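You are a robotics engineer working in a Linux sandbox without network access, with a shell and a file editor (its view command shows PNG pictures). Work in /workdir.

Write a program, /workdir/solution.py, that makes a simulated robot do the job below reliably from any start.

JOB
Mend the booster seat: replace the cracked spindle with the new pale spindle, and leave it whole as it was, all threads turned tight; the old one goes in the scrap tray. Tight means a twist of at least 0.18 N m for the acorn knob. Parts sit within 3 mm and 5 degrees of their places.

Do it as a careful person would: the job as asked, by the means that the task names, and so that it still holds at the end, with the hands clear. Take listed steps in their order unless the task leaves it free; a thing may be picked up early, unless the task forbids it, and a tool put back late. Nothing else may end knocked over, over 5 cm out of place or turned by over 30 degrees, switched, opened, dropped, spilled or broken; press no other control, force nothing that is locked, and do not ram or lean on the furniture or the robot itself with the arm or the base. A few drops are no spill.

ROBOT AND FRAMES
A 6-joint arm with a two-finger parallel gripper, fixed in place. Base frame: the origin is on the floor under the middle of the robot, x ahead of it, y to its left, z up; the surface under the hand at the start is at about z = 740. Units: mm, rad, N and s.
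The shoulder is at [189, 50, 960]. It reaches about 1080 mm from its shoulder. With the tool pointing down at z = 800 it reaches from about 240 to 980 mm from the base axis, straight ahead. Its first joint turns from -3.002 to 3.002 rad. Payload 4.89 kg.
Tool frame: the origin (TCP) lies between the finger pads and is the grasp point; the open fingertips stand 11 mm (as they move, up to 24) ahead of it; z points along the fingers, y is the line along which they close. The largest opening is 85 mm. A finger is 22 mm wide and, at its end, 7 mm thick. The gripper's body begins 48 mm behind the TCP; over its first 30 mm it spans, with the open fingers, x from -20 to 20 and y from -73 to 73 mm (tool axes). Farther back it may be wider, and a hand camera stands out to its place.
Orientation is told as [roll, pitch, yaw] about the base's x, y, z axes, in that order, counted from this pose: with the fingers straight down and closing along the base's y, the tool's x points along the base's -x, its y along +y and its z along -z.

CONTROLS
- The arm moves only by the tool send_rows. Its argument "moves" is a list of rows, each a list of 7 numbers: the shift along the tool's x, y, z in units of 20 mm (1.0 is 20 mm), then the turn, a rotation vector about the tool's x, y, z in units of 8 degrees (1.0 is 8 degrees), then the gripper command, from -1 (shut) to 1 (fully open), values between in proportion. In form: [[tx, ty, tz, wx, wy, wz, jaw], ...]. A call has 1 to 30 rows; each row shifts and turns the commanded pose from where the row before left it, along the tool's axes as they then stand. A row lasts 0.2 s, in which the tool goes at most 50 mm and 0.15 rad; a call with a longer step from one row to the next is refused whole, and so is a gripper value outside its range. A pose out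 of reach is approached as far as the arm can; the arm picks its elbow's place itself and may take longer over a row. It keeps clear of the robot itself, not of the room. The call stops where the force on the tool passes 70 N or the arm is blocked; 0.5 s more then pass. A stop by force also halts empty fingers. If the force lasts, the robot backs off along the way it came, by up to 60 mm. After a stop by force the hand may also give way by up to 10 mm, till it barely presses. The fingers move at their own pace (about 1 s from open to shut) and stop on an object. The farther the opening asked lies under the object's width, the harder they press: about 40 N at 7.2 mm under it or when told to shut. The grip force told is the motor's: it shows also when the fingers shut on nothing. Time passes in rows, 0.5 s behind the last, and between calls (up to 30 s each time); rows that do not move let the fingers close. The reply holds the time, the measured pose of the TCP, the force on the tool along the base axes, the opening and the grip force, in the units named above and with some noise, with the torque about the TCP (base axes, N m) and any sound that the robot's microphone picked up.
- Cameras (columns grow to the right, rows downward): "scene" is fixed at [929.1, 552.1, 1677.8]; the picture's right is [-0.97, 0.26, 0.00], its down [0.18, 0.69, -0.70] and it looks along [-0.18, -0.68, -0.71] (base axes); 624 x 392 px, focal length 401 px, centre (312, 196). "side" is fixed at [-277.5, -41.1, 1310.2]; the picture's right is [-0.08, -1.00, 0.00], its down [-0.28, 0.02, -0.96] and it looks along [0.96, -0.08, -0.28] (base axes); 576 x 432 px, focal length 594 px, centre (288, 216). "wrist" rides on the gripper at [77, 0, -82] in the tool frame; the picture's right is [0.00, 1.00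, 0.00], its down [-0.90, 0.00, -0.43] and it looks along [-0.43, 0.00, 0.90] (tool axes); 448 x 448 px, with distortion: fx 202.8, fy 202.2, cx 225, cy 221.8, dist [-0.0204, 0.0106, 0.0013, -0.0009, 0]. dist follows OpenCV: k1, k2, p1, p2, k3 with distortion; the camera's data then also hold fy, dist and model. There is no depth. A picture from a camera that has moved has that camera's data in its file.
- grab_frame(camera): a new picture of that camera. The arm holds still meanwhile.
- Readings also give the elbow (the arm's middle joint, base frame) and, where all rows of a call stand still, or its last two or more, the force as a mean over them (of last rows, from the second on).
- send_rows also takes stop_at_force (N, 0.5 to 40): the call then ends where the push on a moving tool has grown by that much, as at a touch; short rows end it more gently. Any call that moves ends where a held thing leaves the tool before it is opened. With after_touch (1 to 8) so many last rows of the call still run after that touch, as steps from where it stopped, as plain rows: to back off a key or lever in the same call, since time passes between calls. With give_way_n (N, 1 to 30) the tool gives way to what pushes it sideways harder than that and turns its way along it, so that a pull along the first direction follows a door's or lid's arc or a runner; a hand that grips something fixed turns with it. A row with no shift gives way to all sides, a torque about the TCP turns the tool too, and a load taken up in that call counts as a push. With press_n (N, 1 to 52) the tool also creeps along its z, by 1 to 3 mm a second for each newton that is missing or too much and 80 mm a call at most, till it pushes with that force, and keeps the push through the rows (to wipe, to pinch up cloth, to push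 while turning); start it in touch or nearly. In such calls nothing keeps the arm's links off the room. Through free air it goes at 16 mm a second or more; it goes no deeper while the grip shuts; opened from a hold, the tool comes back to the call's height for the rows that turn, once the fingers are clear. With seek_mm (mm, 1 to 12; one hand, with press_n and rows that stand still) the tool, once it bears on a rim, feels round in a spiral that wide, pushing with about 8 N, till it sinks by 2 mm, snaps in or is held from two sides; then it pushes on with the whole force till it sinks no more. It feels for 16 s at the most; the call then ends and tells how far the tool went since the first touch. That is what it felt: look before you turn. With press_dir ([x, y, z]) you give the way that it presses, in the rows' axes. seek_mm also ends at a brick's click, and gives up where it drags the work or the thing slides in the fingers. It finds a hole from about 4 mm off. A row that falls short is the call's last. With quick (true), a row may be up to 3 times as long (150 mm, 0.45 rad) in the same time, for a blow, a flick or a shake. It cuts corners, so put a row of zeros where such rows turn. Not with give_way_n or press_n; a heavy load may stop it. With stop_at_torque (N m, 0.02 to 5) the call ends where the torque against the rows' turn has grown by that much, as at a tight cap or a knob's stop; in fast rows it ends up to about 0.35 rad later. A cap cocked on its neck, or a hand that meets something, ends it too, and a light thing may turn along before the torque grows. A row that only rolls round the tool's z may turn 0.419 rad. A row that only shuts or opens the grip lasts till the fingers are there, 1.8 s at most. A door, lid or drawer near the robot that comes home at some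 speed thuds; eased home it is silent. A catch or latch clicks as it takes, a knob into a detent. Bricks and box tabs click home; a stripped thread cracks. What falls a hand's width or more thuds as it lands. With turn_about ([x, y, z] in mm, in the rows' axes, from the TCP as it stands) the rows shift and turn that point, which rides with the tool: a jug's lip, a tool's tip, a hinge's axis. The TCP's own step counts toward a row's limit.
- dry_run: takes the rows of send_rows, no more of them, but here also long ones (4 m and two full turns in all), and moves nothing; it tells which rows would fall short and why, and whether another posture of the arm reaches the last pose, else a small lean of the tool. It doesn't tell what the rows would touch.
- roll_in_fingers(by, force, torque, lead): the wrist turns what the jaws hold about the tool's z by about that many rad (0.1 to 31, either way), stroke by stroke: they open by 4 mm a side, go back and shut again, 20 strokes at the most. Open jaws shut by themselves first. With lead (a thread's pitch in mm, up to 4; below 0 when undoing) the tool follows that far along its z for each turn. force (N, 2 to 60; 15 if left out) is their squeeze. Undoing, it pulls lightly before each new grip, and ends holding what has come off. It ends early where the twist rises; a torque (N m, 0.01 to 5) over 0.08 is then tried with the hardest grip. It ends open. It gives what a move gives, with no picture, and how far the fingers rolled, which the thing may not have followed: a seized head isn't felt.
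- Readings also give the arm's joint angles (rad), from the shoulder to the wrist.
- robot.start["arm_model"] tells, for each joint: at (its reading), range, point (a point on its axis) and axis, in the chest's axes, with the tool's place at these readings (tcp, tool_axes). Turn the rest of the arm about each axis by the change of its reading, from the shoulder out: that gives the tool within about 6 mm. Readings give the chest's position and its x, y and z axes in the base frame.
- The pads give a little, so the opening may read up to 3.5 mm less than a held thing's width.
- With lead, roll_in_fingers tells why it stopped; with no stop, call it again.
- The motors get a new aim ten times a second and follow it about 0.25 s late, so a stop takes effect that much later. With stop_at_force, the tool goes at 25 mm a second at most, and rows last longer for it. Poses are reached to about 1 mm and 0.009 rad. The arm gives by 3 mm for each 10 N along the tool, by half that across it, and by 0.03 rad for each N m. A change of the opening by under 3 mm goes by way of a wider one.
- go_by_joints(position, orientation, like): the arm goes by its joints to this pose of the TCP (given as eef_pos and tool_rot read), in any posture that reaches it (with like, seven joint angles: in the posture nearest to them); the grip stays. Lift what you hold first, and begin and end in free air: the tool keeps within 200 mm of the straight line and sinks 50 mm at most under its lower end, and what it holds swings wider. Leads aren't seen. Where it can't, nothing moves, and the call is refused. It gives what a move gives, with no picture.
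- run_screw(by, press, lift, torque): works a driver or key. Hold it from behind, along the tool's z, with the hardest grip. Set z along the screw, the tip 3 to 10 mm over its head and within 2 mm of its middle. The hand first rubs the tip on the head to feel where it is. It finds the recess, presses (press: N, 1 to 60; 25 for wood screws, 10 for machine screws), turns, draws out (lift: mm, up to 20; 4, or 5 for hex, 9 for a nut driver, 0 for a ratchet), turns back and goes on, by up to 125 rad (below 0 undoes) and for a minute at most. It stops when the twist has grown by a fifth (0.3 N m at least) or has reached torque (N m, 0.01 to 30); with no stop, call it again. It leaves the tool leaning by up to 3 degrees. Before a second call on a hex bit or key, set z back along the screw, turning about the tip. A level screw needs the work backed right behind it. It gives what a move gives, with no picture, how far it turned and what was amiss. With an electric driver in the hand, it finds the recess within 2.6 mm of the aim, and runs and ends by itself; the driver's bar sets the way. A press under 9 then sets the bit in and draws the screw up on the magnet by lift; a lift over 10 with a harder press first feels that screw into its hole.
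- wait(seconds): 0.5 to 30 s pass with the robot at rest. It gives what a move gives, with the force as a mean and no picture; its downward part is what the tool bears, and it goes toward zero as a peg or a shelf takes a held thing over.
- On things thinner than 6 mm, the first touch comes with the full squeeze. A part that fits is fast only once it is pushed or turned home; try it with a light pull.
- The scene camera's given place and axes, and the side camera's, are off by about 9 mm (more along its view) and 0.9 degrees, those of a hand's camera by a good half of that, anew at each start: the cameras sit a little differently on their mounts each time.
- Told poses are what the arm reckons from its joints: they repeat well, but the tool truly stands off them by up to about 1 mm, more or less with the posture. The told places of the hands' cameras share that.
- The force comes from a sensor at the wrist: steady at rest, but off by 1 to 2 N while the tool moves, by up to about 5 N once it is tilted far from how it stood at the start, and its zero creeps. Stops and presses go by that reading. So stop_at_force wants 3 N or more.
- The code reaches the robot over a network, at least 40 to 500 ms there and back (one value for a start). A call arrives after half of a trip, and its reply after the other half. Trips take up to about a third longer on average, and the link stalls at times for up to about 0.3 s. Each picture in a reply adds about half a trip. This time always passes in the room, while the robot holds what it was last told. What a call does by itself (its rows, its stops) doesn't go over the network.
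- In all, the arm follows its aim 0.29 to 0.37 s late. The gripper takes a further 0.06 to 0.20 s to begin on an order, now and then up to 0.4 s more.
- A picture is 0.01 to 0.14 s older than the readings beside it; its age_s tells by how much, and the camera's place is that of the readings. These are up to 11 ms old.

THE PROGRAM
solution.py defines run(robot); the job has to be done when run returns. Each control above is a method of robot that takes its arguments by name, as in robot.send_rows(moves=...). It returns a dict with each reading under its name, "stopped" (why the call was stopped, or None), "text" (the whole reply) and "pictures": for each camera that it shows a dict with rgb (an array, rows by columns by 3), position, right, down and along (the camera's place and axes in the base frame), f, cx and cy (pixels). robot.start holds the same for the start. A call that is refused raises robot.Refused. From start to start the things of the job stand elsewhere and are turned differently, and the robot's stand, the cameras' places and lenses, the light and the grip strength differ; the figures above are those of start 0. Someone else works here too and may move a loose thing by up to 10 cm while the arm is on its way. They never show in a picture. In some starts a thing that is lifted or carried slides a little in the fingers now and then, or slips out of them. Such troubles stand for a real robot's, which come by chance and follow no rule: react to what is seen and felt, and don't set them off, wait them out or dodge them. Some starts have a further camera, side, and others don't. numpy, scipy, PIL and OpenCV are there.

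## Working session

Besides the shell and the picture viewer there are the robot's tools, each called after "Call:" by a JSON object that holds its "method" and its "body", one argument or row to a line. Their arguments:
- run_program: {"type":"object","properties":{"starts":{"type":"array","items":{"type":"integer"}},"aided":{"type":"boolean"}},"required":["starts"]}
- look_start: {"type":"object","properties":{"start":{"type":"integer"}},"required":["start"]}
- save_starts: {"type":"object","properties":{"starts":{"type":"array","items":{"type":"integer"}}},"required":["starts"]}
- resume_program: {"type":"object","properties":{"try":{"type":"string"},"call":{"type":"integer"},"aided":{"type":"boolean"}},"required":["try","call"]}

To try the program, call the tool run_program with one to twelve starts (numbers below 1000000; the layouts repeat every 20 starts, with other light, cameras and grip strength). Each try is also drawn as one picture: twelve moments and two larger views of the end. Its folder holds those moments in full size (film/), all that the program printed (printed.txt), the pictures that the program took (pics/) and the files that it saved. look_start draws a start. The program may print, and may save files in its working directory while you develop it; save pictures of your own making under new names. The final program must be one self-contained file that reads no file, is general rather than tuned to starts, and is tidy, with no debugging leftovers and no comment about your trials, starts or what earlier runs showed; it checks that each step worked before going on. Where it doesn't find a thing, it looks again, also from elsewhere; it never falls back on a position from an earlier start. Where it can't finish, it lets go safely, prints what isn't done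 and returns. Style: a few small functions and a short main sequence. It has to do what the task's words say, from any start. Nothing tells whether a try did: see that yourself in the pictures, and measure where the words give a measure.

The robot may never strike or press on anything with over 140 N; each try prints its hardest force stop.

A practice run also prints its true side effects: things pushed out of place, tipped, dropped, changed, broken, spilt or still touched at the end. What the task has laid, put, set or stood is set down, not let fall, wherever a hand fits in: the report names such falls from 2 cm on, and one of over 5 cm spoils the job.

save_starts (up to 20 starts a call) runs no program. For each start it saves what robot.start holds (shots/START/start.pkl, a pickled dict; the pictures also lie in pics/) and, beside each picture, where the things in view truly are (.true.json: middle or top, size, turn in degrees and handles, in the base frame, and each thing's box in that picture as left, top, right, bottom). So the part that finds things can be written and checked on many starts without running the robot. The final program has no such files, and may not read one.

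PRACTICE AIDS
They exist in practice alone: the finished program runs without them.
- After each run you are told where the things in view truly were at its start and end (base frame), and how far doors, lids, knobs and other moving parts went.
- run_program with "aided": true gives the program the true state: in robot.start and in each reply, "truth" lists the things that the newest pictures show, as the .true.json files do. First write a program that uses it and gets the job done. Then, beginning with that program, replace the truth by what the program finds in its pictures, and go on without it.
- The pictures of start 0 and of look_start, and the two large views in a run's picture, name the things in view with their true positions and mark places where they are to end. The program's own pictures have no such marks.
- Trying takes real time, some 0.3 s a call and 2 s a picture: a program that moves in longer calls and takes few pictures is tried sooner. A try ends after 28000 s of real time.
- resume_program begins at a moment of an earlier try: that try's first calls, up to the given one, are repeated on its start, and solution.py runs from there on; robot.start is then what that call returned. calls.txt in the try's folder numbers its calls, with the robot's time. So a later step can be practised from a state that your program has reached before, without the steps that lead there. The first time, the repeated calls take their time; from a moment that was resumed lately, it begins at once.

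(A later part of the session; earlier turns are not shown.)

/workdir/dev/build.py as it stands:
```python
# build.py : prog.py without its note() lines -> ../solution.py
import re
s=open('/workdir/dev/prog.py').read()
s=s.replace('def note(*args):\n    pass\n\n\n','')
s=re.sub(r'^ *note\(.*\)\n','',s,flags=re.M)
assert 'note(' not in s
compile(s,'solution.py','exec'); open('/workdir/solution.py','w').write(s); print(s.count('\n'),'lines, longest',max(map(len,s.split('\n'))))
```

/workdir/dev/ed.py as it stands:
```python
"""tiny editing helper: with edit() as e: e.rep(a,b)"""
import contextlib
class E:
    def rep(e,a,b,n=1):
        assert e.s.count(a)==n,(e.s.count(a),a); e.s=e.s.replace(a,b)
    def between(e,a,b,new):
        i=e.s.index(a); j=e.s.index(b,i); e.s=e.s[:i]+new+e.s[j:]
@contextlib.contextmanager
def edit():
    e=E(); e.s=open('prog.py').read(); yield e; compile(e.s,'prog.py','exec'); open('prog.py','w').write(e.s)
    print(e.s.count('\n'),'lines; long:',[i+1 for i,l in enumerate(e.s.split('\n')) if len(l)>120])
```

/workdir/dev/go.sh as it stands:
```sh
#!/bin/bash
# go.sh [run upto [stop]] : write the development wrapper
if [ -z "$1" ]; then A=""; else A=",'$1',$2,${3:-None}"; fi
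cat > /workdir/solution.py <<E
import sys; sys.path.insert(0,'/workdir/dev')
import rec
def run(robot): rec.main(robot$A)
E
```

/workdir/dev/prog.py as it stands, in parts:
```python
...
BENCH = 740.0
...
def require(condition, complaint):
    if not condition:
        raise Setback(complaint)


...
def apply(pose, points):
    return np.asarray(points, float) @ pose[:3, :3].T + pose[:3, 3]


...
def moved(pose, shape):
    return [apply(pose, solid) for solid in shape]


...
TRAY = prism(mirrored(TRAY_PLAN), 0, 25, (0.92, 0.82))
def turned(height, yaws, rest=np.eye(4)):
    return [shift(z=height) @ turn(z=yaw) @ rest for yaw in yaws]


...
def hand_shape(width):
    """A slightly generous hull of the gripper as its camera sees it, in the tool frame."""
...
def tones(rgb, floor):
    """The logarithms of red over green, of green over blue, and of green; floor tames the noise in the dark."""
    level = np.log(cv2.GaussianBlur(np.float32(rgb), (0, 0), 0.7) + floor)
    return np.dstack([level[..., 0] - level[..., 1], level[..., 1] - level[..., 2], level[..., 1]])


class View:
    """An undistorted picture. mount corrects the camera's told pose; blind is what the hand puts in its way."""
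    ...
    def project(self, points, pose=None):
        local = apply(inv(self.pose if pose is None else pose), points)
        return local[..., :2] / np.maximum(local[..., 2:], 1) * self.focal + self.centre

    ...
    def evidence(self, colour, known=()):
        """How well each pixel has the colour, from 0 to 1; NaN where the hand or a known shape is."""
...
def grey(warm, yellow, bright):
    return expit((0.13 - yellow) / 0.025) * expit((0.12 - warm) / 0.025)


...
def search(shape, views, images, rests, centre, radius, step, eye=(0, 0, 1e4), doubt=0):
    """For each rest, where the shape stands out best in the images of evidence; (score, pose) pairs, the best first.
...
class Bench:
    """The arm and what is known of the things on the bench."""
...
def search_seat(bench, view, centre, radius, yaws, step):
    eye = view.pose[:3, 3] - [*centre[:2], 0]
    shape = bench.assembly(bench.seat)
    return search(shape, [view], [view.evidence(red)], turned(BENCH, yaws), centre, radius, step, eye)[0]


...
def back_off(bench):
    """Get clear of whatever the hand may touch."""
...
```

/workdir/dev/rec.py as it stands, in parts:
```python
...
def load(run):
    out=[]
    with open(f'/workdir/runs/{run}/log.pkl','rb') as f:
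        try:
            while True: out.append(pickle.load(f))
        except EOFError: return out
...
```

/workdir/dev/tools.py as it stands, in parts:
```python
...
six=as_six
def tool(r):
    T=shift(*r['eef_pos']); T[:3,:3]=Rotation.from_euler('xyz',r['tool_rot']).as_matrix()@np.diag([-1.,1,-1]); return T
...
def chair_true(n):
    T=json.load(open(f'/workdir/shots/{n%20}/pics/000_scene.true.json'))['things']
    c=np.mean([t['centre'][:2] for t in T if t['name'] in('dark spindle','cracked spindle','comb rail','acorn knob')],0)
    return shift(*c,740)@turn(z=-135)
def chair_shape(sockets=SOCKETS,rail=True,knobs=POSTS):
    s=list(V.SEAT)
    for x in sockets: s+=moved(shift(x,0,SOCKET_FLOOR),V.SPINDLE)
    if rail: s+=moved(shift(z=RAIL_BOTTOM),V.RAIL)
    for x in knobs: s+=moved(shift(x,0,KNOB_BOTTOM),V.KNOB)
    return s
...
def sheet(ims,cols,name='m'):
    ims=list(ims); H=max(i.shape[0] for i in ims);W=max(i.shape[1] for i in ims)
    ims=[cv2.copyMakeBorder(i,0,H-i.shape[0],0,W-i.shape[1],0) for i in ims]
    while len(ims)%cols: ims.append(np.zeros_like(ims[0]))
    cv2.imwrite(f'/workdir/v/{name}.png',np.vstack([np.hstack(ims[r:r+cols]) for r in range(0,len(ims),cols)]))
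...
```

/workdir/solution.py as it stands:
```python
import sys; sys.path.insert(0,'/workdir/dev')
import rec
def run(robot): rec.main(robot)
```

```bash
cd /workdir/dev; grep -n "tray" ../runs/029_start61/notes.txt; python3 - <<'E'
import glob,re,collections
d=collections.defaultdict(list)
for f in glob.glob('/workdir/runs/02[69]_*/notes.txt'):
    for l in open(f):
        m=re.match(r'(\d+) \d+s (find [\d.]+|track|hold [\d.]+|inspect|mate|lowered) (.*?) (-?\d+\.\d\d)',l)
        if m:
            t=m.group(2).split(); nm=m.group(3).replace('left ','').replace('right ','')
            d[t[0],nm].append((float(m.group(4)),f.split('/')[-2][4:]+':'+m.group(1)))
            if t[0]=='find': d['score',nm].append((float(t[1]),f.split('/')[-2][4:]+':'+m.group(1)))
for k,v in sorted(d.items()):
    v.sort(); print(k,len(v),'med',v[len(v)//2][0],'max',v[-1][0],[f'{a} {b[5:]}' for a,b in v[:4]])
E
```

```text
4:20 34s find 0.41 tray 0.93 
24:173 358s find 0.35 tray 1.00 
26:176 362s find 0.32 tray 0.98 
28:178 365s find 0.32 tray 0.89 
30:180 368s find 0.33 tray 0.91 
33:187 377s find 0.35 tray 0.99 
36:193 383s find 0.36 tray 1.00 
37:193 383s room tray 0.00  [ 20.  -16.   20.    5.6 -99.  -29.8  20.   20.  -99.   -6.5]
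39:196 398s track tray 0.80 
41:199 403s track tray 0.91 
42:205 412s track tray 0.98 
43:205 412s in tray  1308.00 
('find', 'knob') 46 med 1.0 max 1.0 ['0.85 36:247', '0.95 57:302', '1.0 20:241', '1.0 20:299']
('find', 'new spindle') 46 med 0.88 max 0.97 ['0.66 55:20', '0.7 58:20', '0.75 38:20', '0.77 35:20']
('find', 'rail') 22 med 0.96 max 1.0 ['0.86 30:220', '0.86 36:221', '0.86 57:217', '0.9 20:215']
('find', 'seat') 5 med 0.89 max 0.91 ['0.84 34:33', '0.89 34:45', '0.89 34:69', '0.9 34:57']
('find', 'tray') 51 med 0.89 max 1.0 ['0.73 53:20', '0.8 33:174', '0.81 36:20', '0.82 30:20']
('hold', 'cracked spindle') 95 med 0.76 max 0.88 ['0.47 30:179', '0.56 59:178', '0.6 37:179', '0.61 38:175']
('hold', 'knob') 177 med 0.8 max 1.0 ['0.51 20:313', '0.53 36:320', '0.57 57:316', '0.59 58:272']
('hold', 'new spindle') 46 med 0.83 max 0.97 ['0.6 29:209', '0.71 53:216', '0.72 49:206', '0.72 53:211']
('hold', 'rail') 115 med 0.95 max 1.0 ['0.62 58:239', '0.71 58:233', '0.74 58:231', '0.78 57:231']
('inspect', 'knob') 44 med 0.77 max 0.92 ['0.48 36:365', '0.58 63:369', '0.6 56:370', '0.61 36:365']
('inspect', 'new spindle') 22 med 0.96 max 1.0 ['0.7 62:364', '0.81 38:381', '0.81 51:367', '0.84 60:380']
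('inspect', 'rail') 22 med 0.91 max 0.94 ['0.78 36:365', '0.8 30:367', '0.8 57:364', '0.82 60:380']
('inspect', 'spindle') 66 med 1.0 max 1.0 ['0.88 30:367', '0.89 36:365', '0.9 57:364', '0.93 38:381']
('lowered', 'knob') 89 med 1.51 max 13.08 ['-1.27 36:132', '-1.27 38:74', '-1.17 31:75', '-1.08 55:130']
('lowered', 'new spindle') 24 med -0.36 max 13.54 ['-1.16 33:212', '-1.02 57:209', '-1.0 29:208', '-0.96 58:211']
('lowered', 'rail') 49 med -0.07 max 36.45 ['-1.23 59:237', '-1.23 60:238', '-1.17 37:235', '-1.06 55:236']
('mate', 'knob') 44 med 5.2 max 6.85 ['4.06 20:321', '4.1 53:334', '4.11 49:324', '4.18 61:342']
('mate', 'new spindle') 24 med -0.36 max 13.54 ['-1.16 33:213', '-1.02 57:210', '-1.0 29:209', '-0.96 58:212']
('mate', 'rail') 27 med -0.33 max 36.38 ['-0.93 51:239', '-0.92 61:256', '-0.88 33:239', '-0.84 57:236']
('score', 'knob') 46 med 0.95 max 0.97 ['0.88 38:263', '0.89 53:255', '0.91 55:303', '0.92 55:244']
('score', 'new spindle') 46 med 0.71 max 0.78 ['0.56 59:20', '0.59 49:189', '0.6 49:20', '0.6 56:190']
('score', 'rail') 22 med 0.95 max 0.99 ['0.83 58:219', '0.84 61:237', '0.85 62:221', '0.87 37:217']
('score', 'seat') 5 med 0.67 max 0.71 ['0.67 34:45', '0.67 34:69', '0.67 34:81', '0.68 34:33']
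('score', 'tray') 51 med 0.61 max 0.72 ['0.32 61:176', '0.32 61:178', '0.33 61:180', '0.35 61:173']
('track', 'knob') 89 med 0.93 max 1.0 ['0.29 60:250', '0.69 36:308', '0.71 20:249', '0.79 58:266']
('track', 'new spindle') 44 med 0.84 max 0.98 ['0.67 31:198', '0.69 29:197', '0.72 30:197', '0.73 51:197']
('track', 'rail') 44 med 0.96 max 1.0 ['0.86 29:219', '0.88 61:240', '0.88 61:244', '0.89 30:223']
('track', 'seat') 439 med 0.86 max 1.0 ['0.59 57:229', '0.63 36:269', '0.64 29:162', '0.64 30:268']
('track', 'tray') 66 med 0.86 max 0.98 ['0.58 57:179', '0.58 59:184', '0.58 63:181', '0.59 37:176']
```

```bash
cd /workdir/dev; cat > t22.py <<'E'
import rec,glob
from tools import *
ims=[]; 
for p in sorted(glob.glob('/workdir/runs/02[3-9]_*')):
    run=p.split('/')[-1]
    if not glob.glob(p+'/log.pkl') or run[:3] in('025','027'): continue
    with open(p+'/log.pkl','rb') as f: L=[pickle.load(f) for _ in range(18)]
    i=[i for i in range(14,18) if L[i][0]=='grab_frame'][-1]; r=L[i-1][2]
    v=View(L[i][2]['pictures']['wrist'],None,tool(r),moved(tool(r),hand_shape(r['width'])))
    n=int(run.split('start')[1]); T=chair_true(n)
    g=np.dstack(np.meshgrid(np.arange(-70,71,5),np.arange(-25,26,5))).reshape(-1,2)
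    P=apply(T,np.c_[g+[-310,-18],np.full(len(g),4)]); B=apply(T,np.c_[g*[1,.5]+[-310,-110],np.full(len(g),0)])
    t=tones(v.rgb,3); 
    def at(P): q=v.project(P).round().astype(int).clip(0,447); return np.median(t[q[:,1],q[:,0]],0),np.nanmean(v.evidence(grey)[q[:,1],q[:,0]])
    a,b=at(P),at(B); print(run,a[0],'%.2f'%a[1],'| bench',b[0],'%.2f'%b[1])
    if n in(61,53): ims.append(np.uint8(v.rgb[:,:,::-1])); ims.append(np.dstack([np.uint8(255*np.nan_to_num(v.evidence(grey)))]*3))
sheet(ims,4)
E
python3 t22.py | sort -t']' -k2 | head -14
```

```text
026_start31 [0.06 0.07 5.2 ] 0.82 | bench [0.   0.1  5.55] 0.59
024_start6 [0.02 0.06 4.03] 0.90 | bench [0.16 0.31 5.16] 0.00
029_start55 [0.06 0.02 4.33] 0.90 | bench [0.2  0.3  4.88] 0.00
024_start5 [0.01 0.05 4.54] 0.91 | bench [0.12 0.28 5.34] 0.00
023_start14 [-0.    0.01  4.15] 0.92 | bench [0.12 0.23 5.29] 0.01
023_start15 [-0.    0.06  4.07] 0.92 | bench [0.16 0.34 5.23] 0.00
024_start17 [0.04 0.03 4.26] 0.93 | bench [0.17 0.31 4.99] 0.00
024_start0 [0.01 0.05 4.1 ] 0.94 | bench [0.05 0.23 5.48] 0.02
024_start3 [0.04 0.04 4.66] 0.94 | bench [0.21 0.31 5.29] 0.00
026_start37 [ 0.03 -0.01  4.68] 0.97 | bench [0.04 0.15 5.51] 0.30
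026_start30 [0.01 0.02 4.99] 0.97 | bench [0.04 0.32 5.51] 0.00
023_start25 [0.01 0.02 4.43] 0.97 | bench [0.14 0.25 5.14] 0.00
029_start51 [0.02 0.01 4.74] 0.97 | bench [0.14 0.28 5.39] 0.00
023_start22 [0.   0.02 4.35] 0.98 | bench [0.04 0.21 5.48] 0.07
```

View /workdir/v/m.png

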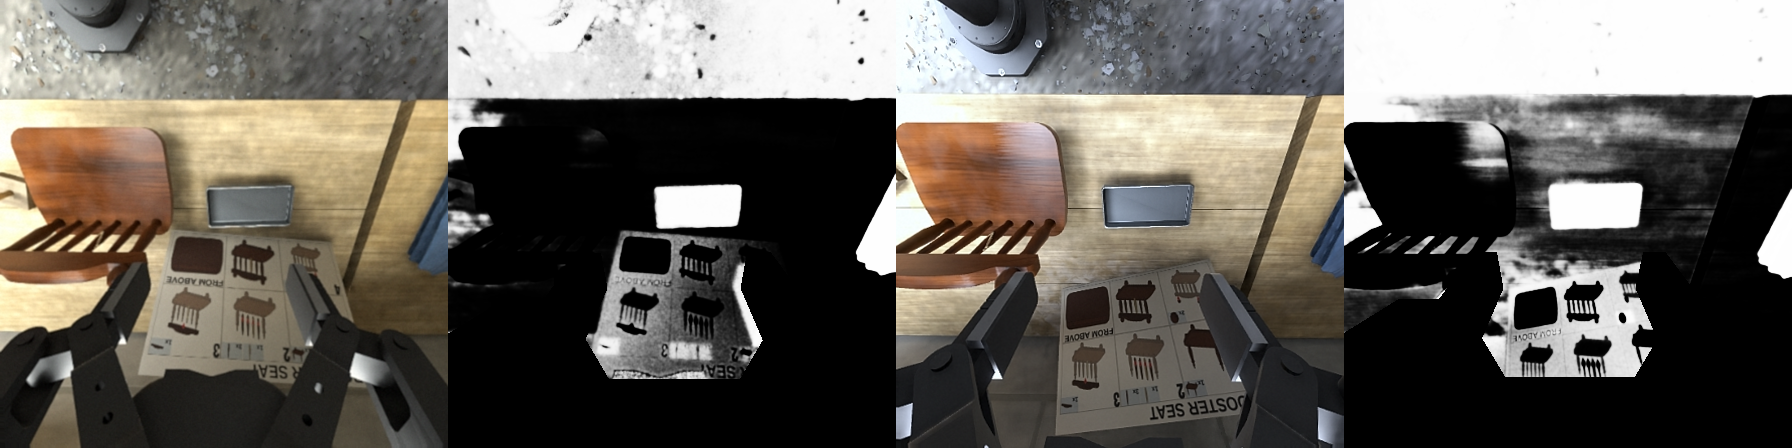

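```bash
cd /workdir/dev; cat > t23.py <<'E'
import rec,glob,os
from tools import *
from multiprocessing import Pool
def g1(w,y,b): return grey(w,y,b)*expit((220-b)/8)
def g2(w,y,b):
    lim=np.minimum(0.13,cv2.GaussianBlur(y,(0,0),25)-0.02)
    return expit((lim-y)/0.025)*expit((0.12-w)/0.025)*expit((225-b)/8)
def one(p):
    run=p.split('/')[-1]
    with open(p+'/log.pkl','rb') as f: L=[pickle.load(f) for _ in range(23)]
    idx=[i for i in range(2,23) if L[i][0]=='grab_frame' and L[i-1][2]['eef_pos'][2]>1100][:4]
    vs=[View(L[i][2]['pictures']['wrist'],None,tool(L[i-1][2]),moved(tool(L[i-1][2]),hand_shape(L[i-1][2]['width']))) for i in idx]
    T=chair_true(int(run.split('start')[1])); known=moved(T,chair_shape()); out=[]
    for c in (grey,g1,g2):
        s,pose=search(TRAY,vs,[v.evidence(c,known) for v in vs],turned(BENCH,-135+np.arange(-88,90,8)),T[:2,3],400,3)[0]
        out.append((round(float(s),2),int(norm(apply(inv(T),pose[:3,3])[:2]-[-310,-18]))))
    return run,out
if __name__=='__main__':
    ps=[p for p in sorted(glob.glob('/workdir/runs/02[3469]_*'))]
    with Pool(2) as P: R=P.map(one,ps)
    for k in range(3): print(k,'lowest',[(r[4:],o) for r,o in sorted(R,key=lambda r:r[1][k][0])[:4]],'worst miss',max(o[k][1] for r,o in R))
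E
OMP_NUM_THREADS=1 timeout 560 python3 t23.py
```

```text
0 lowest [('start61', [(0.36, 18), (0.35, 5), (0.48, 7)]), ('start57', [(0.43, 14), (0.43, 14), (0.47, 8)]), ('start13', [(0.48, 270), (0.48, 270), (0.48, 4)]), ('start29', [(0.53, 10), (0.52, 4), (0.53, 4)])] worst miss 270
1 lowest [('start61', [(0.36, 18), (0.35, 5), (0.48, 7)]), ('start57', [(0.43, 14), (0.43, 14), (0.47, 8)]), ('start13', [(0.48, 270), (0.48, 270), (0.48, 4)]), ('start31', [(0.54, 11), (0.51, 11), (0.52, 11)])] worst miss 270
2 lowest [('start57', [(0.43, 14), (0.43, 14), (0.47, 8)]), ('start13', [(0.48, 270), (0.48, 270), (0.48, 4)]), ('start61', [(0.36, 18), (0.35, 5), (0.48, 7)]), ('start31', [(0.54, 11), (0.51, 11), (0.52, 11)])] worst miss 32
```

```bash
cd /workdir/dev; python3 - <<'E'
from ed import edit
with edit() as e:
    e.rep('''    return expit((0.13 - yellow) / 0.025) * expit((0.12 - warm) / 0.025)
''','''    limit = np.minimum(0.13, cv2.GaussianBlur(yellow, (0, 0), 25) - 0.02)
    return expit((limit - yellow) / 0.025) * expit((0.12 - warm) / 0.025) * expit((225 - bright) / 8)
''')
    e.rep("require(share > 0.45 and miss[2] < 3","require(share > 0.35 and miss[2] < 3")
    e.rep("except (Setback, bench.robot.Refused) as setback:","except (Setback, bench.robot.Refused, ValueError, IndexError) as setback:")
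    e.rep('''    with suppress(Setback):
        back_off(bench)
        if bench.held is bench.new''','''    with suppress(Setback, bench.robot.Refused, ValueError, IndexError):
        back_off(bench)
        if bench.held is bench.new''')
E
python3 -m pyflakes prog.py 2>&1 | head; ls ../shots | tr '\n' ' '
```

```text
1371 lines; long: []
python3.13: No module named pyflakes
0 1 10 11 12 13 14 15 16 17 18 19 2 3 4 5 6 7 8 9 
```

Call:
{"method": "save_starts", "body": {
  "starts": [1000,1001,1002,1003,1004,1005,1006,1007,1008,1009,1010,1011,1012,1013,1014,1015,1016,1017,1018,1019]
}}

```text
shots/1000: start.pkl, pics/000_scene.true.json, pics/000_wrist.true.json, pics/000_side.true.json
shots/1001: start.pkl, pics/000_scene.true.json, pics/000_wrist.true.json, pics/000_side.true.json
shots/1002: start.pkl, pics/000_scene.true.json, pics/000_wrist.true.json, pics/000_side.true.json
shots/1003: start.pkl, pics/000_scene.true.json, pics/000_wrist.true.json, pics/000_side.true.json
shots/1004: start.pkl, pics/000_scene.true.json, pics/000_wrist.true.json, pics/000_side.true.json
shots/1005: start.pkl, pics/000_scene.true.json, pics/000_wrist.true.json, pics/000_side.true.json
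shots/1006: start.pkl, pics/000_scene.true.json, pics/000_wrist.true.json, pics/000_side.true.json
shots/1007: start.pkl, pics/000_scene.true.json, pics/000_wrist.true.json, pics/000_side.true.json
shots/1008: start.pkl, pics/000_scene.true.json, pics/000_wrist.true.json, pics/000_side.true.json
shots/1009: start.pkl, pics/000_scene.true.json, pics/000_wrist.true.json, pics/000_side.true.json
shots/1010: start.pkl, pics/000_scene.true.json, pics/000_wrist.true.json, pics/000_side.true.json
shots/1011: start.pkl, pics/000_scene.true.json, pics/000_wrist.true.json, pics/000_side.true.json
shots/1012: start.pkl, pics/000_scene.true.json, pics/000_wrist.true.json, pics/000_side.true.json
shots/1013: start.pkl, pics/000_scene.true.json, pics/000_wrist.true.json, pics/000_side.true.json
shots/1014: start.pkl, pics/000_scene.true.json, pics/000_wrist.true.json, pics/000_side.true.json
shots/1015: start.pkl, pics/000_scene.true.json, pics/000_wrist.true.json, pics/000_side.true.json
shots/1016: start.pkl, pics/000_scene.true.json, pics/000_wrist.true.json, pics/000_side.true.json
shots/1017: start.pkl, pics/000_scene.true.json, pics/000_wrist.true.json, pics/000_side.true.json
shots/1018: start.pkl, pics/000_scene.true.json, pics/000_wrist.true.json, pics/000_side.true.json
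shots/1019: start.pkl, pics/000_scene.true.json, pics/000_wrist.true.json, pics/000_side.true.json
```

Call:
{"method": "save_starts", "body": {
  "starts": [1020,1021,1022,1023,1024,1025,1026,1027,1028,1029,1030,1031,1032,1033,1034,1035,1036,1037,1038,1039]
}}

```text
shots/1020: start.pkl, pics/000_scene.true.json, pics/000_wrist.true.json, pics/000_side.true.json
shots/1021: start.pkl, pics/000_scene.true.json, pics/000_wrist.true.json, pics/000_side.true.json
shots/1022: start.pkl, pics/000_scene.true.json, pics/000_wrist.true.json, pics/000_side.true.json
shots/1023: start.pkl, pics/000_scene.true.json, pics/000_wrist.true.json, pics/000_side.true.json
shots/1024: start.pkl, pics/000_scene.true.json, pics/000_wrist.true.json, pics/000_side.true.json
shots/1025: start.pkl, pics/000_scene.true.json, pics/000_wrist.true.json, pics/000_side.true.json
shots/1026: start.pkl, pics/000_scene.true.json, pics/000_wrist.true.json, pics/000_side.true.json
shots/1027: start.pkl, pics/000_scene.true.json, pics/000_wrist.true.json, pics/000_side.true.json
shots/1028: start.pkl, pics/000_scene.true.json, pics/000_wrist.true.json, pics/000_side.true.json
shots/1029: start.pkl, pics/000_scene.true.json, pics/000_wrist.true.json, pics/000_side.true.json
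shots/1030: start.pkl, pics/000_scene.true.json, pics/000_wrist.true.json, pics/000_side.true.json
shots/1031: start.pkl, pics/000_scene.true.json, pics/000_wrist.true.json, pics/000_side.true.json
shots/1032: start.pkl, pics/000_scene.true.json, pics/000_wrist.true.json, pics/000_side.true.json
shots/1033: start.pkl, pics/000_scene.true.json, pics/000_wrist.true.json, pics/000_side.true.json
shots/1034: start.pkl, pics/000_scene.true.json, pics/000_wrist.true.json, pics/000_side.true.json
shots/1035: start.pkl, pics/000_scene.true.json, pics/000_wrist.true.json, pics/000_side.true.json
shots/1036: start.pkl, pics/000_scene.true.json, pics/000_wrist.true.json, pics/000_side.true.json
shots/1037: start.pkl, pics/000_scene.true.json, pics/000_wrist.true.json, pics/000_side.true.json
shots/1038: start.pkl, pics/000_scene.true.json, pics/000_wrist.true.json, pics/000_side.true.json
shots/1039: start.pkl, pics/000_scene.true.json, pics/000_wrist.true.json, pics/000_side.true.json
```

```bash
cd /workdir/dev; cat > t24.py <<'E'
from tools import *
from multiprocessing import Pool
class R: pass
def one(n):
    r=R(); r.start=pickle.load(open(f'/workdir/shots/{n}/start.pkl','rb')); b=Bench(r)
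    v=View(r.start['pictures']['scene'])
    s,pose=search_seat(b,v,(550,0),700,range(0,360,10),8)
    e=six(inv(chair_true(n))@pose)
    return n,round(float(s),2),round(float(norm(e[:2]))),round(float(e[5]))
if __name__=='__main__':
    with Pool(2) as P: res=P.map(one,list(range(1000,1040)))
    print(sorted(res,key=lambda r:r[1])[:6]); print(sorted(res,key=lambda r:-r[2])[:6]); print(sorted(res,key=lambda r:-abs(r[3]))[:6])
E
OMP_NUM_THREADS=1 timeout 560 python3 t24.py
python3 - <<'E'
import ast,re
s=open('/workdir/dev/prog.py').read(); s=re.sub(r'^ *note\(.*\)\n','',s,flags=re.M)
t=ast.parse(s)
loads={n.id for n in ast.walk(t) if isinstance(n,ast.Name) and isinstance(n.ctx,ast.Load)}|{n.attr for n in ast.walk(t) if isinstance(n,ast.Attribute) and isinstance(n.ctx,ast.Load)}
for n in ast.walk(t):
    if isinstance(n,(ast.FunctionDef,ast.ClassDef)) and n.name not in loads: print('unused def',n.name)
    if isinstance(n,ast.alias) and (n.asname or n.name) not in loads: print('unused import',n.name)
    if isinstance(n,ast.FunctionDef):
        st={x.id for x in ast.walk(n) if isinstance(x,ast.Name) and isinstance(x.ctx,ast.Store)}|{a.arg for a in n.args.args}
        ld={x.id for x in ast.walk(n) if isinstance(x,ast.Name) and isinstance(x.ctx,ast.Load)}
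        if st-ld-{'_','self'}: print(n.name,st-ld-{'_','self'})
for n in t.body:
    if isinstance(n,ast.Assign) and n.targets[0].id not in loads: print('unused const',n.targets[0].id)
E
```

```text
[(1033, 0.54, 24, 5), (1027, 0.56, 44, 5), (1007, 0.57, 8, 5), (1010, 0.57, 15, -5), (1008, 0.58, 60, -5), (1000, 0.59, 7, 5)]
[(1008, 0.58, 60, -5), (1035, 0.71, 55, -5), (1027, 0.56, 44, 5), (1034, 0.65, 36, -5), (1031, 0.66, 34, -5), (1022, 0.59, 31, -5)]
[(1000, 0.59, 7, 5), (1001, 0.7, 5, 5), (1002, 0.6, 30, 5), (1003, 0.59, 5, -5), (1004, 0.62, 3, 5), (1005, 0.64, 27, 5)]
red {'bright'}
ochre {'bright'}
unused def note
unused def run
unused def __init__
unused def __init__
unused def __init__
unused def __init__
```

```bash
cd /workdir/dev; python3 - <<'E'
from ed import edit
with edit() as e:
    e.rep("except (Setback, bench.robot.Refused, ValueError, IndexError) as setback:","except bench.setbacks as setback:")
    e.rep("with suppress(Setback, bench.robot.Refused, ValueError, IndexError):","with suppress(*bench.setbacks):")
    e.rep("        self.mount = np.zeros(6)\n        self.overviews","        self.setbacks = Setback, robot.Refused, ValueError, IndexError  # the last two: a picture that gives no fit\n        self.mount = np.zeros(6)\n        self.overviews")
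    e.rep("MOUNT_SLACK = (5, 5, 8, 0.7, 0.7, 0.7)\n","MOUNT_SLACK = (5, 5, 8, 0.7, 0.7, 0.7)  # how far the hand camera may sit off its told pose\n")
E
cp prog.py prog_v12.py; python3 build.py; grep -n "open(\|pickle\|truth\|note" ../solution.py; tail -42 ../solution.py
```

```text
1372 lines; long: []
1354 lines, longest 120
    """See from two sides that each part sits in its place, and take the hand well away."""
    seat = bench.seat
    bench.arm.grip(85)
    views = [bench.look(seat.pose @ hand(x, -110, 300, 0, 35)) for x in (60, -60)]
    require(bench.track(seat, views), "the seat is not where it was")
    for part in bench.things:
        if part.holder is seat:
            slack = (0, 0, 0, 2, 2, 0) if part.shape is SPINDLE else (0, 0, 4, 0, 0, 0)
            pose, share = fit(part.shape, part.pose, views, slack, bench.others(part))
            miss = as_six(inv(part.pose) @ pose)
            require(share > 0.35 and miss[2] < 3 and norm(miss[3:]) < 5, f"the {part.name} is not in its place")
    bench.travel(pulled_in(seat.pose @ hand(0, -150, 400)))


def attempt(bench, step):
    """Do a step; after a setback get clear, find again what was lost, and go on with it."""
    for number in range(TRIES):
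        try:
            if number:
                bench.seat.lost |= bool(bench.arm.reading["stopped"] and bench.overviews)
                back_off(bench)
            for thing in bench.things:
                if thing.lost:
                    locate(bench, thing)
            step(bench)
            return True
        except bench.setbacks as setback:
            print(f"{step.__name__}: {setback}")
    return False


def run(robot):
    bench = Bench(robot)
    steps = [survey, take_off_knobs, take_off_rail, scrap_cracked_spindle, insert_new_spindle, put_on_rail,
             screw_on_left_knob, screw_on_right_knob, check_the_seat]
    while steps and attempt(bench, steps[0]):
        steps.pop(0)
    if steps:
        let_go(bench)
        print("Not done:", ", ".join(step.__name__.replace("_", " ") for step in steps))
    else:
        print("The seat is mended and the cracked spindle lies in the tray.")
```

Call:
{"method": "run_program", "body": {
  "starts": [64,65,66,67,68,69,70,71,72,73,74,75]
}}

```text
start 64: the program ran to its end; ended at 873 s after 408 calls; force stops 0; side effects: none; picture: runs/032_start64/film.png
truly, at the start (base frame, mm): dark spindle middle [729.0, -145.0, 875.0], turned -135.0 degrees; pale spindle middle [503.0, -442.0, 825.0], turned -137.0 degrees; dark spindle middle [670.0, -204.0, 875.0], turned -135.0 degrees; dark spindle middle [640.0, -234.0, 875.0], turned -135.0 degrees; comb rail middle [684.0, -190.0, 964.0], turned -135.0 degrees; acorn knob middle [759.0, -115.0, 986.0], turned -135.0 degrees; acorn knob middle [610.0, -264.0, 986.0], turned -135.0 degrees; cracked spindle middle [699.0, -175.0, 875.0], turned -135.0 degrees; scrap top [891.0, 42.0, 744.0], turned -133.0 degrees
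truly, at the end (base frame, mm): dark spindle middle [717.0, -136.0, 875.0], turned -126.0 degrees; pale spindle middle [691.0, -169.0, 875.0], turned -127.0 degrees; dark spindle middle [665.0, -202.0, 875.0], turned -129.0 degrees; dark spindle middle [638.0, -235.0, 875.0], turned -129.0 degrees; comb rail middle [678.0, -185.0, 964.0], turned -129.0 degrees; acorn knob middle [744.0, -104.0, 986.0], turned 92.0 degrees; acorn knob middle [612.0, -267.0, 986.0], turned 91.0 degrees; cracked spindle middle [892.0, 40.0, 752.0], turned -40.0 degrees; scrap top [890.0, 44.0, 744.0], turned -132.0 degrees; booster seat middle [616.0, -136.0, 860.0], turned -129.0 degrees
screw_on_right_knob: the seat is not where it was
The seat is mended and the cracked spindle lies in the tray.

start 65: the program ran to its end; ended at 505 s after 250 calls; force stops 0; side effects: none; picture: runs/032_start65/film.png
truly, at the start (base frame, mm): dark spindle middle [800.0, -216.0, 875.0], turned -135.0 degrees; pale spindle middle [583.0, -485.0, 825.0], turned -127.0 degrees; dark spindle middle [740.0, -275.0, 875.0], turned -135.0 degrees; dark spindle middle [711.0, -305.0, 875.0], turned -135.0 degrees; comb rail middle [755.0, -260.0, 964.0], turned -135.0 degrees; acorn knob middle [829.0, -186.0, 986.0], turned -135.0 degrees; acorn knob middle [681.0, -334.0, 986.0], turned -135.0 degrees; cracked spindle middle [770.0, -245.0, 875.0], turned -135.0 degrees; scrap top [962.0, -28.0, 744.0], turned -133.0 degrees
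truly, at the end (base frame, mm): dark spindle middle [800.0, -216.0, 875.0], turned -135.0 degrees; pale spindle middle [909.0, -316.0, 748.0], turned -130.0 degrees; dark spindle middle [740.0, -275.0, 875.0], turned -135.0 degrees; dark spindle middle [711.0, -305.0, 875.0], turned -135.0 degrees; comb rail middle [416.0, -552.0, 765.0], turned 140.0 degrees; acorn knob middle [415.0, -430.0, 757.0], turned 11.0 degrees; acorn knob middle [494.0, -349.0, 757.0], turned 18.0 degrees; cracked spindle middle [982.0, -44.0, 752.0], turned 150.0 degrees; scrap top [960.0, -26.0, 744.0], turned -132.0 degrees; booster seat middle [699.0, -205.0, 860.0], turned -135.0 degrees; leaflet middle [1177.0, -291.0, 873.0], turned -128.0 degrees; scrap tray middle [960.0, -26.0, 752.0], turned -132.0 degrees
insert_new_spindle: stopped in row 6: the held thing left the tool; the commanded pose is now the measured one
insert_new_spindle: there is no room for the hand
insert_new_spindle: there is no room for the hand
insert_new_spindle: there is no room for the hand
insert_new_spindle: there is no room for the hand
insert_new_spindle: there is no room for the hand
Not done: insert new spindle, put on rail, screw on left knob, screw on right knob, check the seat

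start 66: the program ran to its end; ended at 974 s after 368 calls; force stops 0; side effects: none; picture: runs/032_start66/film.png
truly, at the start (base frame, mm): dark spindle middle [623.0, -180.0, 875.0], turned -135.0 degrees; pale spindle middle [457.0, -397.0, 825.0], turned -162.0 degrees; dark spindle middle [564.0, -240.0, 875.0], turned -135.0 degrees; dark spindle middle [534.0, -269.0, 875.0], turned -135.0 degrees; comb rail middle [578.0, -225.0, 964.0], turned -135.0 degrees; acorn knob middle [653.0, -150.0, 986.0], turned -135.0 degrees; acorn knob middle [504.0, -299.0, 986.0], turned -135.0 degrees; cracked spindle middle [593.0, -210.0, 875.0], turned -135.0 degrees; scrap top [785.0, 7.0, 744.0], turned -133.0 degrees; booster seat middle [523.0, -169.0, 860.0], turned -135.0 degrees
truly, at the end (base frame, mm): dark spindle middle [623.0, -182.0, 875.0], turned -135.0 degrees; pale spindle middle [594.0, -211.0, 875.0], turned -162.0 degrees; dark spindle middle [564.0, -241.0, 875.0], turned -135.0 degrees; dark spindle middle [534.0, -270.0, 875.0], turned -135.0 degrees; comb rail middle [579.0, -226.0, 964.0], turned -135.0 degrees; acorn knob middle [653.0, -153.0, 986.0], turned -55.0 degrees; acorn knob middle [504.0, -300.0, 986.0], turned 150.0 degrees; cracked spindle middle [785.0, 8.0, 752.0], turned -43.0 degrees; scrap top [785.0, 7.0, 744.0], turned -133.0 degrees; booster seat middle [523.0, -170.0, 860.0], turned -135.0 degrees
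The seat is mended and the cracked spindle lies in the tray.

start 67: the program ran to its end; ended at 850 s after 384 calls; force stops 0; side effects: none; picture: runs/032_start67/film.png
truly, at the start (base frame, mm): dark spindle middle [729.0, -286.0, 875.0], turned -135.0 degrees; pale spindle middle [660.0, -505.0, 825.0], turned -155.0 degrees; dark spindle middle [670.0, -346.0, 875.0], turned -135.0 degrees; dark spindle middle [640.0, -375.0, 875.0], turned -135.0 degrees; comb rail middle [684.0, -331.0, 964.0], turned -135.0 degrees; acorn knob middle [759.0, -257.0, 986.0], turned -135.0 degrees; acorn knob middle [610.0, -405.0, 986.0], turned -135.0 degrees; cracked spindle middle [699.0, -316.0, 875.0], turned -135.0 degrees; scrap top [891.0, -99.0, 744.0], turned -133.0 degrees
truly, at the end (base frame, mm): dark spindle middle [730.0, -288.0, 875.0], turned -135.0 degrees; pale spindle middle [701.0, -318.0, 875.0], turned 160.0 degrees; dark spindle middle [671.0, -347.0, 875.0], turned -135.0 degrees; dark spindle middle [641.0, -377.0, 875.0], turned -135.0 degrees; comb rail middle [686.0, -333.0, 964.0], turned -135.0 degrees; acorn knob middle [760.0, -258.0, 986.0], turned 23.0 degrees; acorn knob middle [611.0, -407.0, 986.0], turned -121.0 degrees; cracked spindle middle [895.0, -102.0, 752.0], turned -40.0 degrees; scrap top [889.0, -97.0, 744.0], turned -132.0 degrees; booster seat middle [630.0, -277.0, 860.0], turned -135.0 degrees
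screw_on_right_knob: the right knob is not where it was
The seat is mended and the cracked spindle lies in the tray.

start 68: the program ran to its end; ended at 799 s after 365 calls; force stops 0; side effects: none; picture: runs/032_start68/film.png
truly, at the start (base frame, mm): dark spindle middle [658.0, -216.0, 875.0], turned -135.0 degrees; pale spindle middle [462.0, -399.0, 825.0], turned -149.0 degrees; dark spindle middle [599.0, -275.0, 875.0], turned -135.0 degrees; dark spindle middle [569.0, -305.0, 875.0], turned -135.0 degrees; comb rail middle [614.0, -260.0, 964.0], turned -135.0 degrees; acorn knob middle [688.0, -186.0, 986.0], turned -135.0 degrees; acorn knob middle [540.0, -334.0, 986.0], turned -135.0 degrees; cracked spindle middle [629.0, -245.0, 875.0], turned -135.0 degrees; scrap top [820.0, -28.0, 744.0], turned -133.0 degrees
truly, at the end (base frame, mm): dark spindle middle [659.0, -215.0, 875.0], turned -135.0 degrees; pale spindle middle [629.0, -245.0, 875.0], turned -149.0 degrees; dark spindle middle [600.0, -274.0, 875.0], turned -135.0 degrees; dark spindle middle [570.0, -304.0, 875.0], turned -135.0 degrees; comb rail middle [615.0, -260.0, 964.0], turned -135.0 degrees; acorn knob middle [688.0, -185.0, 986.0], turned 157.0 degrees; acorn knob middle [540.0, -334.0, 986.0], turned 59.0 degrees; cracked spindle middle [815.0, -21.0, 752.0], turned -42.0 degrees; scrap top [820.0, -28.0, 744.0], turned -133.0 degrees; booster seat middle [558.0, -204.0, 860.0], turned -135.0 degrees
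The seat is mended and the cracked spindle lies in the tray.

start 69: the program ran to its end; ended at 792 s after 366 calls; force stops 0; side effects: none; picture: runs/032_start69/film.png
truly, at the start (base frame, mm): dark spindle middle [764.0, -180.0, 875.0], turned -135.0 degrees; pale spindle middle [590.0, -486.0, 825.0], turned -168.0 degrees; dark spindle middle [705.0, -240.0, 875.0], turned -135.0 degrees; dark spindle middle [675.0, -269.0, 875.0], turned -135.0 degrees; comb rail middle [720.0, -225.0, 964.0], turned -135.0 degrees; acorn knob middle [794.0, -150.0, 986.0], turned -135.0 degrees; acorn knob middle [646.0, -299.0, 986.0], turned -135.0 degrees; cracked spindle middle [735.0, -210.0, 875.0], turned -135.0 degrees; scrap top [926.0, 7.0, 744.0], turned -133.0 degrees
truly, at the end (base frame, mm): dark spindle middle [764.0, -181.0, 875.0], turned -135.0 degrees; pale spindle middle [734.0, -210.0, 875.0], turned 180.0 degrees; dark spindle middle [705.0, -240.0, 875.0], turned -135.0 degrees; dark spindle middle [675.0, -270.0, 875.0], turned -135.0 degrees; comb rail middle [719.0, -226.0, 964.0], turned -135.0 degrees; acorn knob middle [794.0, -152.0, 986.0], turned 166.0 degrees; acorn knob middle [645.0, -299.0, 986.0], turned 155.0 degrees; cracked spindle middle [931.0, 2.0, 752.0], turned -44.0 degrees; scrap top [924.0, 9.0, 744.0], turned -132.0 degrees; booster seat middle [664.0, -169.0, 860.0], turned -135.0 degrees
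The seat is mended and the cracked spindle lies in the tray.

start 70: the program ran to its end; ended at 838 s after 370 calls; force stops 0; side effects: none; picture: runs/032_start70/film.png
truly, at the start (base frame, mm): dark spindle middle [835.0, -251.0, 875.0], turned -135.0 degrees; pale spindle middle [623.0, -443.0, 825.0], turned -164.0 degrees; dark spindle middle [776.0, -310.0, 875.0], turned -135.0 degrees; dark spindle middle [746.0, -340.0, 875.0], turned -135.0 degrees; comb rail middle [791.0, -296.0, 964.0], turned -135.0 degrees; acorn knob middle [865.0, -221.0, 986.0], turned -135.0 degrees; acorn knob middle [716.0, -370.0, 986.0], turned -135.0 degrees; cracked spindle middle [805.0, -281.0, 875.0], turned -135.0 degrees; scrap top [997.0, -64.0, 744.0], turned -133.0 degrees
truly, at the end (base frame, mm): dark spindle middle [835.0, -252.0, 875.0], turned -135.0 degrees; pale spindle middle [806.0, -282.0, 875.0], turned -163.0 degrees; dark spindle middle [775.0, -311.0, 875.0], turned -135.0 degrees; dark spindle middle [746.0, -341.0, 875.0], turned -135.0 degrees; comb rail middle [791.0, -297.0, 964.0], turned -135.0 degrees; acorn knob middle [865.0, -222.0, 986.0], turned 160.0 degrees; acorn knob middle [716.0, -371.0, 986.0], turned 84.0 degrees; cracked spindle middle [1014.0, -83.0, 752.0], turned -65.0 degrees; scrap top [995.0, -62.0, 744.0], turned -134.0 degrees; booster seat middle [735.0, -240.0, 860.0], turned -135.0 degrees
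The seat is mended and the cracked spindle lies in the tray.

start 71: the program ran to its end; ended at 448 s after 223 calls; force stops 0; side effects: none; picture: runs/032_start71/film.png
truly, at the start (base frame, mm): dark spindle middle [764.0, -322.0, 875.0], turned -135.0 degrees; pale spindle middle [527.0, -502.0, 825.0], turned -163.0 degrees; dark spindle middle [705.0, -381.0, 875.0], turned -135.0 degrees; dark spindle middle [675.0, -411.0, 875.0], turned -135.0 degrees; comb rail middle [720.0, -366.0, 964.0], turned -135.0 degrees; acorn knob middle [794.0, -292.0, 986.0], turned -135.0 degrees; acorn knob middle [646.0, -440.0, 986.0], turned -135.0 degrees; cracked spindle middle [735.0, -351.0, 875.0], turned -135.0 degrees; scrap top [926.0, -134.0, 744.0], turned -133.0 degrees
truly, at the end (base frame, mm): dark spindle middle [765.0, -322.0, 875.0], turned -135.0 degrees; pale spindle middle [527.0, -502.0, 825.0], turned -163.0 degrees; dark spindle middle [706.0, -381.0, 875.0], turned -135.0 degrees; dark spindle middle [676.0, -411.0, 875.0], turned -135.0 degrees; comb rail middle [451.0, -627.0, 765.0], turned 140.0 degrees; acorn knob middle [769.0, -106.0, 757.0], turned 14.0 degrees; acorn knob middle [430.0, -436.0, 757.0], turned 30.0 degrees; cracked spindle middle [632.0, -245.0, 822.0], turned -137.0 degrees; scrap top [926.0, -134.0, 744.0], turned -133.0 degrees; scrap tray middle [926.0, -134.0, 752.0], turned -133.0 degrees; leaflet middle [1026.0, -357.0, 873.0], turned -116.0 degrees; booster seat middle [664.0, -310.0, 860.0], turned -135.0 degrees
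scrap_cracked_spindle: stopped in row 2: the held thing left the tool; the commanded pose is now the measured one
scrap_cracked_spindle: there is no room for the hand
scrap_cracked_spindle: there is no room for the hand
scrap_cracked_spindle: there is no room for the hand
scrap_cracked_spindle: there is no room for the hand
scrap_cracked_spindle: there is no room for the hand
Not done: scrap cracked spindle, insert new spindle, put on rail, screw on left knob, screw on right knob, check the seat

start 72: the program ran to its end; ended at 845 s after 377 calls; force stops 0; side effects: none; picture: runs/032_start72/film.png
truly, at the start (base frame, mm): dark spindle middle [870.0, -215.0, 875.0], turned -135.0 degrees; pale spindle middle [629.0, -387.0, 825.0], turned -105.0 degrees; dark spindle middle [811.0, -275.0, 875.0], turned -135.0 degrees; dark spindle middle [781.0, -305.0, 875.0], turned -135.0 degrees; comb rail middle [826.0, -260.0, 964.0], turned -135.0 degrees; acorn knob middle [900.0, -186.0, 986.0], turned -135.0 degrees; acorn knob middle [752.0, -334.0, 986.0], turned -135.0 degrees; cracked spindle middle [841.0, -245.0, 875.0], turned -135.0 degrees; scrap top [1032.0, -28.0, 744.0], turned -133.0 degrees; booster seat middle [770.0, -204.0, 860.0], turned -135.0 degrees
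truly, at the end (base frame, mm): dark spindle middle [871.0, -215.0, 875.0], turned -135.0 degrees; pale spindle middle [841.0, -245.0, 875.0], turned -104.0 degrees; dark spindle middle [812.0, -275.0, 875.0], turned -135.0 degrees; dark spindle middle [782.0, -304.0, 875.0], turned -135.0 degrees; comb rail middle [827.0, -259.0, 964.0], turned -135.0 degrees; acorn knob middle [901.0, -186.0, 986.0], turned 152.0 degrees; acorn knob middle [752.0, -334.0, 986.0], turned 171.0 degrees; cracked spindle middle [1053.0, -51.0, 752.0], turned -54.0 degrees; scrap top [1031.0, -27.0, 744.0], turned -134.0 degrees; booster seat middle [771.0, -204.0, 860.0], turned -135.0 degrees
The seat is mended and the cracked spindle lies in the tray.

start 73: the program ran to its end; ended at 843 s after 369 calls; force stops 0; side effects: none; picture: runs/032_start73/film.png
truly, at the start (base frame, mm): dark spindle middle [764.0, -251.0, 875.0], turned -135.0 degrees; pale spindle middle [516.0, -427.0, 825.0], turned -153.0 degrees; dark spindle middle [705.0, -310.0, 875.0], turned -135.0 degrees; dark spindle middle [675.0, -340.0, 875.0], turned -135.0 degrees; comb rail middle [720.0, -295.0, 964.0], turned -135.0 degrees; acorn knob middle [794.0, -221.0, 986.0], turned -135.0 degrees; acorn knob middle [646.0, -370.0, 986.0], turned -135.0 degrees; cracked spindle middle [735.0, -281.0, 875.0], turned -135.0 degrees; scrap top [926.0, -63.0, 744.0], turned -133.0 degrees
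truly, at the end (base frame, mm): dark spindle middle [766.0, -252.0, 875.0], turned -135.0 degrees; pale spindle middle [736.0, -281.0, 875.0], turned -152.0 degrees; dark spindle middle [706.0, -311.0, 875.0], turned -135.0 degrees; dark spindle middle [677.0, -341.0, 875.0], turned -135.0 degrees; comb rail middle [721.0, -296.0, 964.0], turned -135.0 degrees; acorn knob middle [795.0, -222.0, 986.0], turned -157.0 degrees; acorn knob middle [647.0, -370.0, 986.0], turned 81.0 degrees; cracked spindle middle [951.0, -80.0, 752.0], turned 147.0 degrees; scrap top [925.0, -62.0, 744.0], turned -132.0 degrees; booster seat middle [665.0, -240.0, 860.0], turned -135.0 degrees
The seat is mended and the cracked spindle lies in the tray.

start 74: the program ran to its end; ended at 852 s after 365 calls; force stops 0; side effects: none; picture: runs/032_start74/film.png
truly, at the start (base frame, mm): dark spindle middle [800.0, -216.0, 875.0], turned -135.0 degrees; pale spindle middle [666.0, -479.0, 825.0], turned -132.0 degrees; dark spindle middle [740.0, -275.0, 875.0], turned -135.0 degrees; dark spindle middle [711.0, -305.0, 875.0], turned -135.0 degrees; comb rail middle [755.0, -260.0, 964.0], turned -135.0 degrees; acorn knob middle [829.0, -186.0, 986.0], turned -135.0 degrees; acorn knob middle [681.0, -334.0, 986.0], turned -135.0 degrees; cracked spindle middle [770.0, -245.0, 875.0], turned -135.0 degrees; scrap top [962.0, -28.0, 744.0], turned -133.0 degrees
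truly, at the end (base frame, mm): dark spindle middle [799.0, -217.0, 875.0], turned -135.0 degrees; pale spindle middle [769.0, -246.0, 875.0], turned -132.0 degrees; dark spindle middle [739.0, -276.0, 875.0], turned -135.0 degrees; dark spindle middle [709.0, -306.0, 875.0], turned -135.0 degrees; comb rail middle [754.0, -262.0, 964.0], turned -135.0 degrees; acorn knob middle [829.0, -188.0, 986.0], turned 90.0 degrees; acorn knob middle [680.0, -335.0, 986.0], turned -31.0 degrees; cracked spindle middle [984.0, -47.0, 752.0], turned 148.0 degrees; scrap top [960.0, -26.0, 744.0], turned -132.0 degrees; booster seat middle [699.0, -205.0, 860.0], turned -135.0 degrees
The seat is mended and the cracked spindle lies in the tray.

start 75: the program ran to its end; ended at 895 s after 404 calls; force stops 0; side effects: none; picture: runs/032_start75/film.png
truly, at the start (base frame, mm): dark spindle middle [800.0, -286.0, 875.0], turned -135.0 degrees; pale spindle middle [478.0, -399.0, 825.0], turned -152.0 degrees; dark spindle middle [740.0, -346.0, 875.0], turned -135.0 degrees; dark spindle middle [711.0, -375.0, 875.0], turned -135.0 degrees; comb rail middle [755.0, -331.0, 964.0], turned -135.0 degrees; acorn knob middle [829.0, -257.0, 986.0], turned -135.0 degrees; acorn knob middle [681.0, -405.0, 986.0], turned -135.0 degrees; cracked spindle middle [770.0, -316.0, 875.0], turned -135.0 degrees; scrap top [962.0, -99.0, 744.0], turned -133.0 degrees
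truly, at the end (base frame, mm): dark spindle middle [800.0, -286.0, 875.0], turned -135.0 degrees; pale spindle middle [770.0, -316.0, 875.0], turned -152.0 degrees; dark spindle middle [741.0, -346.0, 875.0], turned -135.0 degrees; dark spindle middle [711.0, -376.0, 875.0], turned -135.0 degrees; comb rail middle [755.0, -331.0, 964.0], turned -135.0 degrees; acorn knob middle [830.0, -257.0, 986.0], turned 85.0 degrees; acorn knob middle [681.0, -405.0, 986.0], turned 153.0 degrees; cracked spindle middle [983.0, -116.0, 752.0], turned 149.0 degrees; scrap top [960.0, -97.0, 744.0], turned -132.0 degrees; booster seat middle [700.0, -275.0, 860.0], turned -135.0 degrees
screw_on_right_knob: the right knob is not where it was
The seat is mended and the cracked spindle lies in the tray.
```

```bash
cd /workdir/runs; python3 -c "
import cv2,numpy as np
a=[cv2.imread(f'032_start{n}/film.png')[600:] for n in (65,71)]
cv2.imwrite('/workdir/v/m.png',np.vstack(a))"; ls 032_start64/pics | grep png | tail -22 | tr '\n' ' '; cd ../dev; ./go.sh
```

```text
284_wrist.png 289_wrist.png 293_wrist.png 299_wrist.png 301_wrist.png 307_wrist.png 346_wrist.png 351_wrist.png 355_wrist.png 361_wrist.png 363_wrist.png 369_wrist.png 377_wrist.png 380_wrist.png 390_wrist.png 395_wrist.png 399_wrist.png 405_wrist.png 407_wrist.png 413_wrist.png 454_wrist.png 458_wrist.png 
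```

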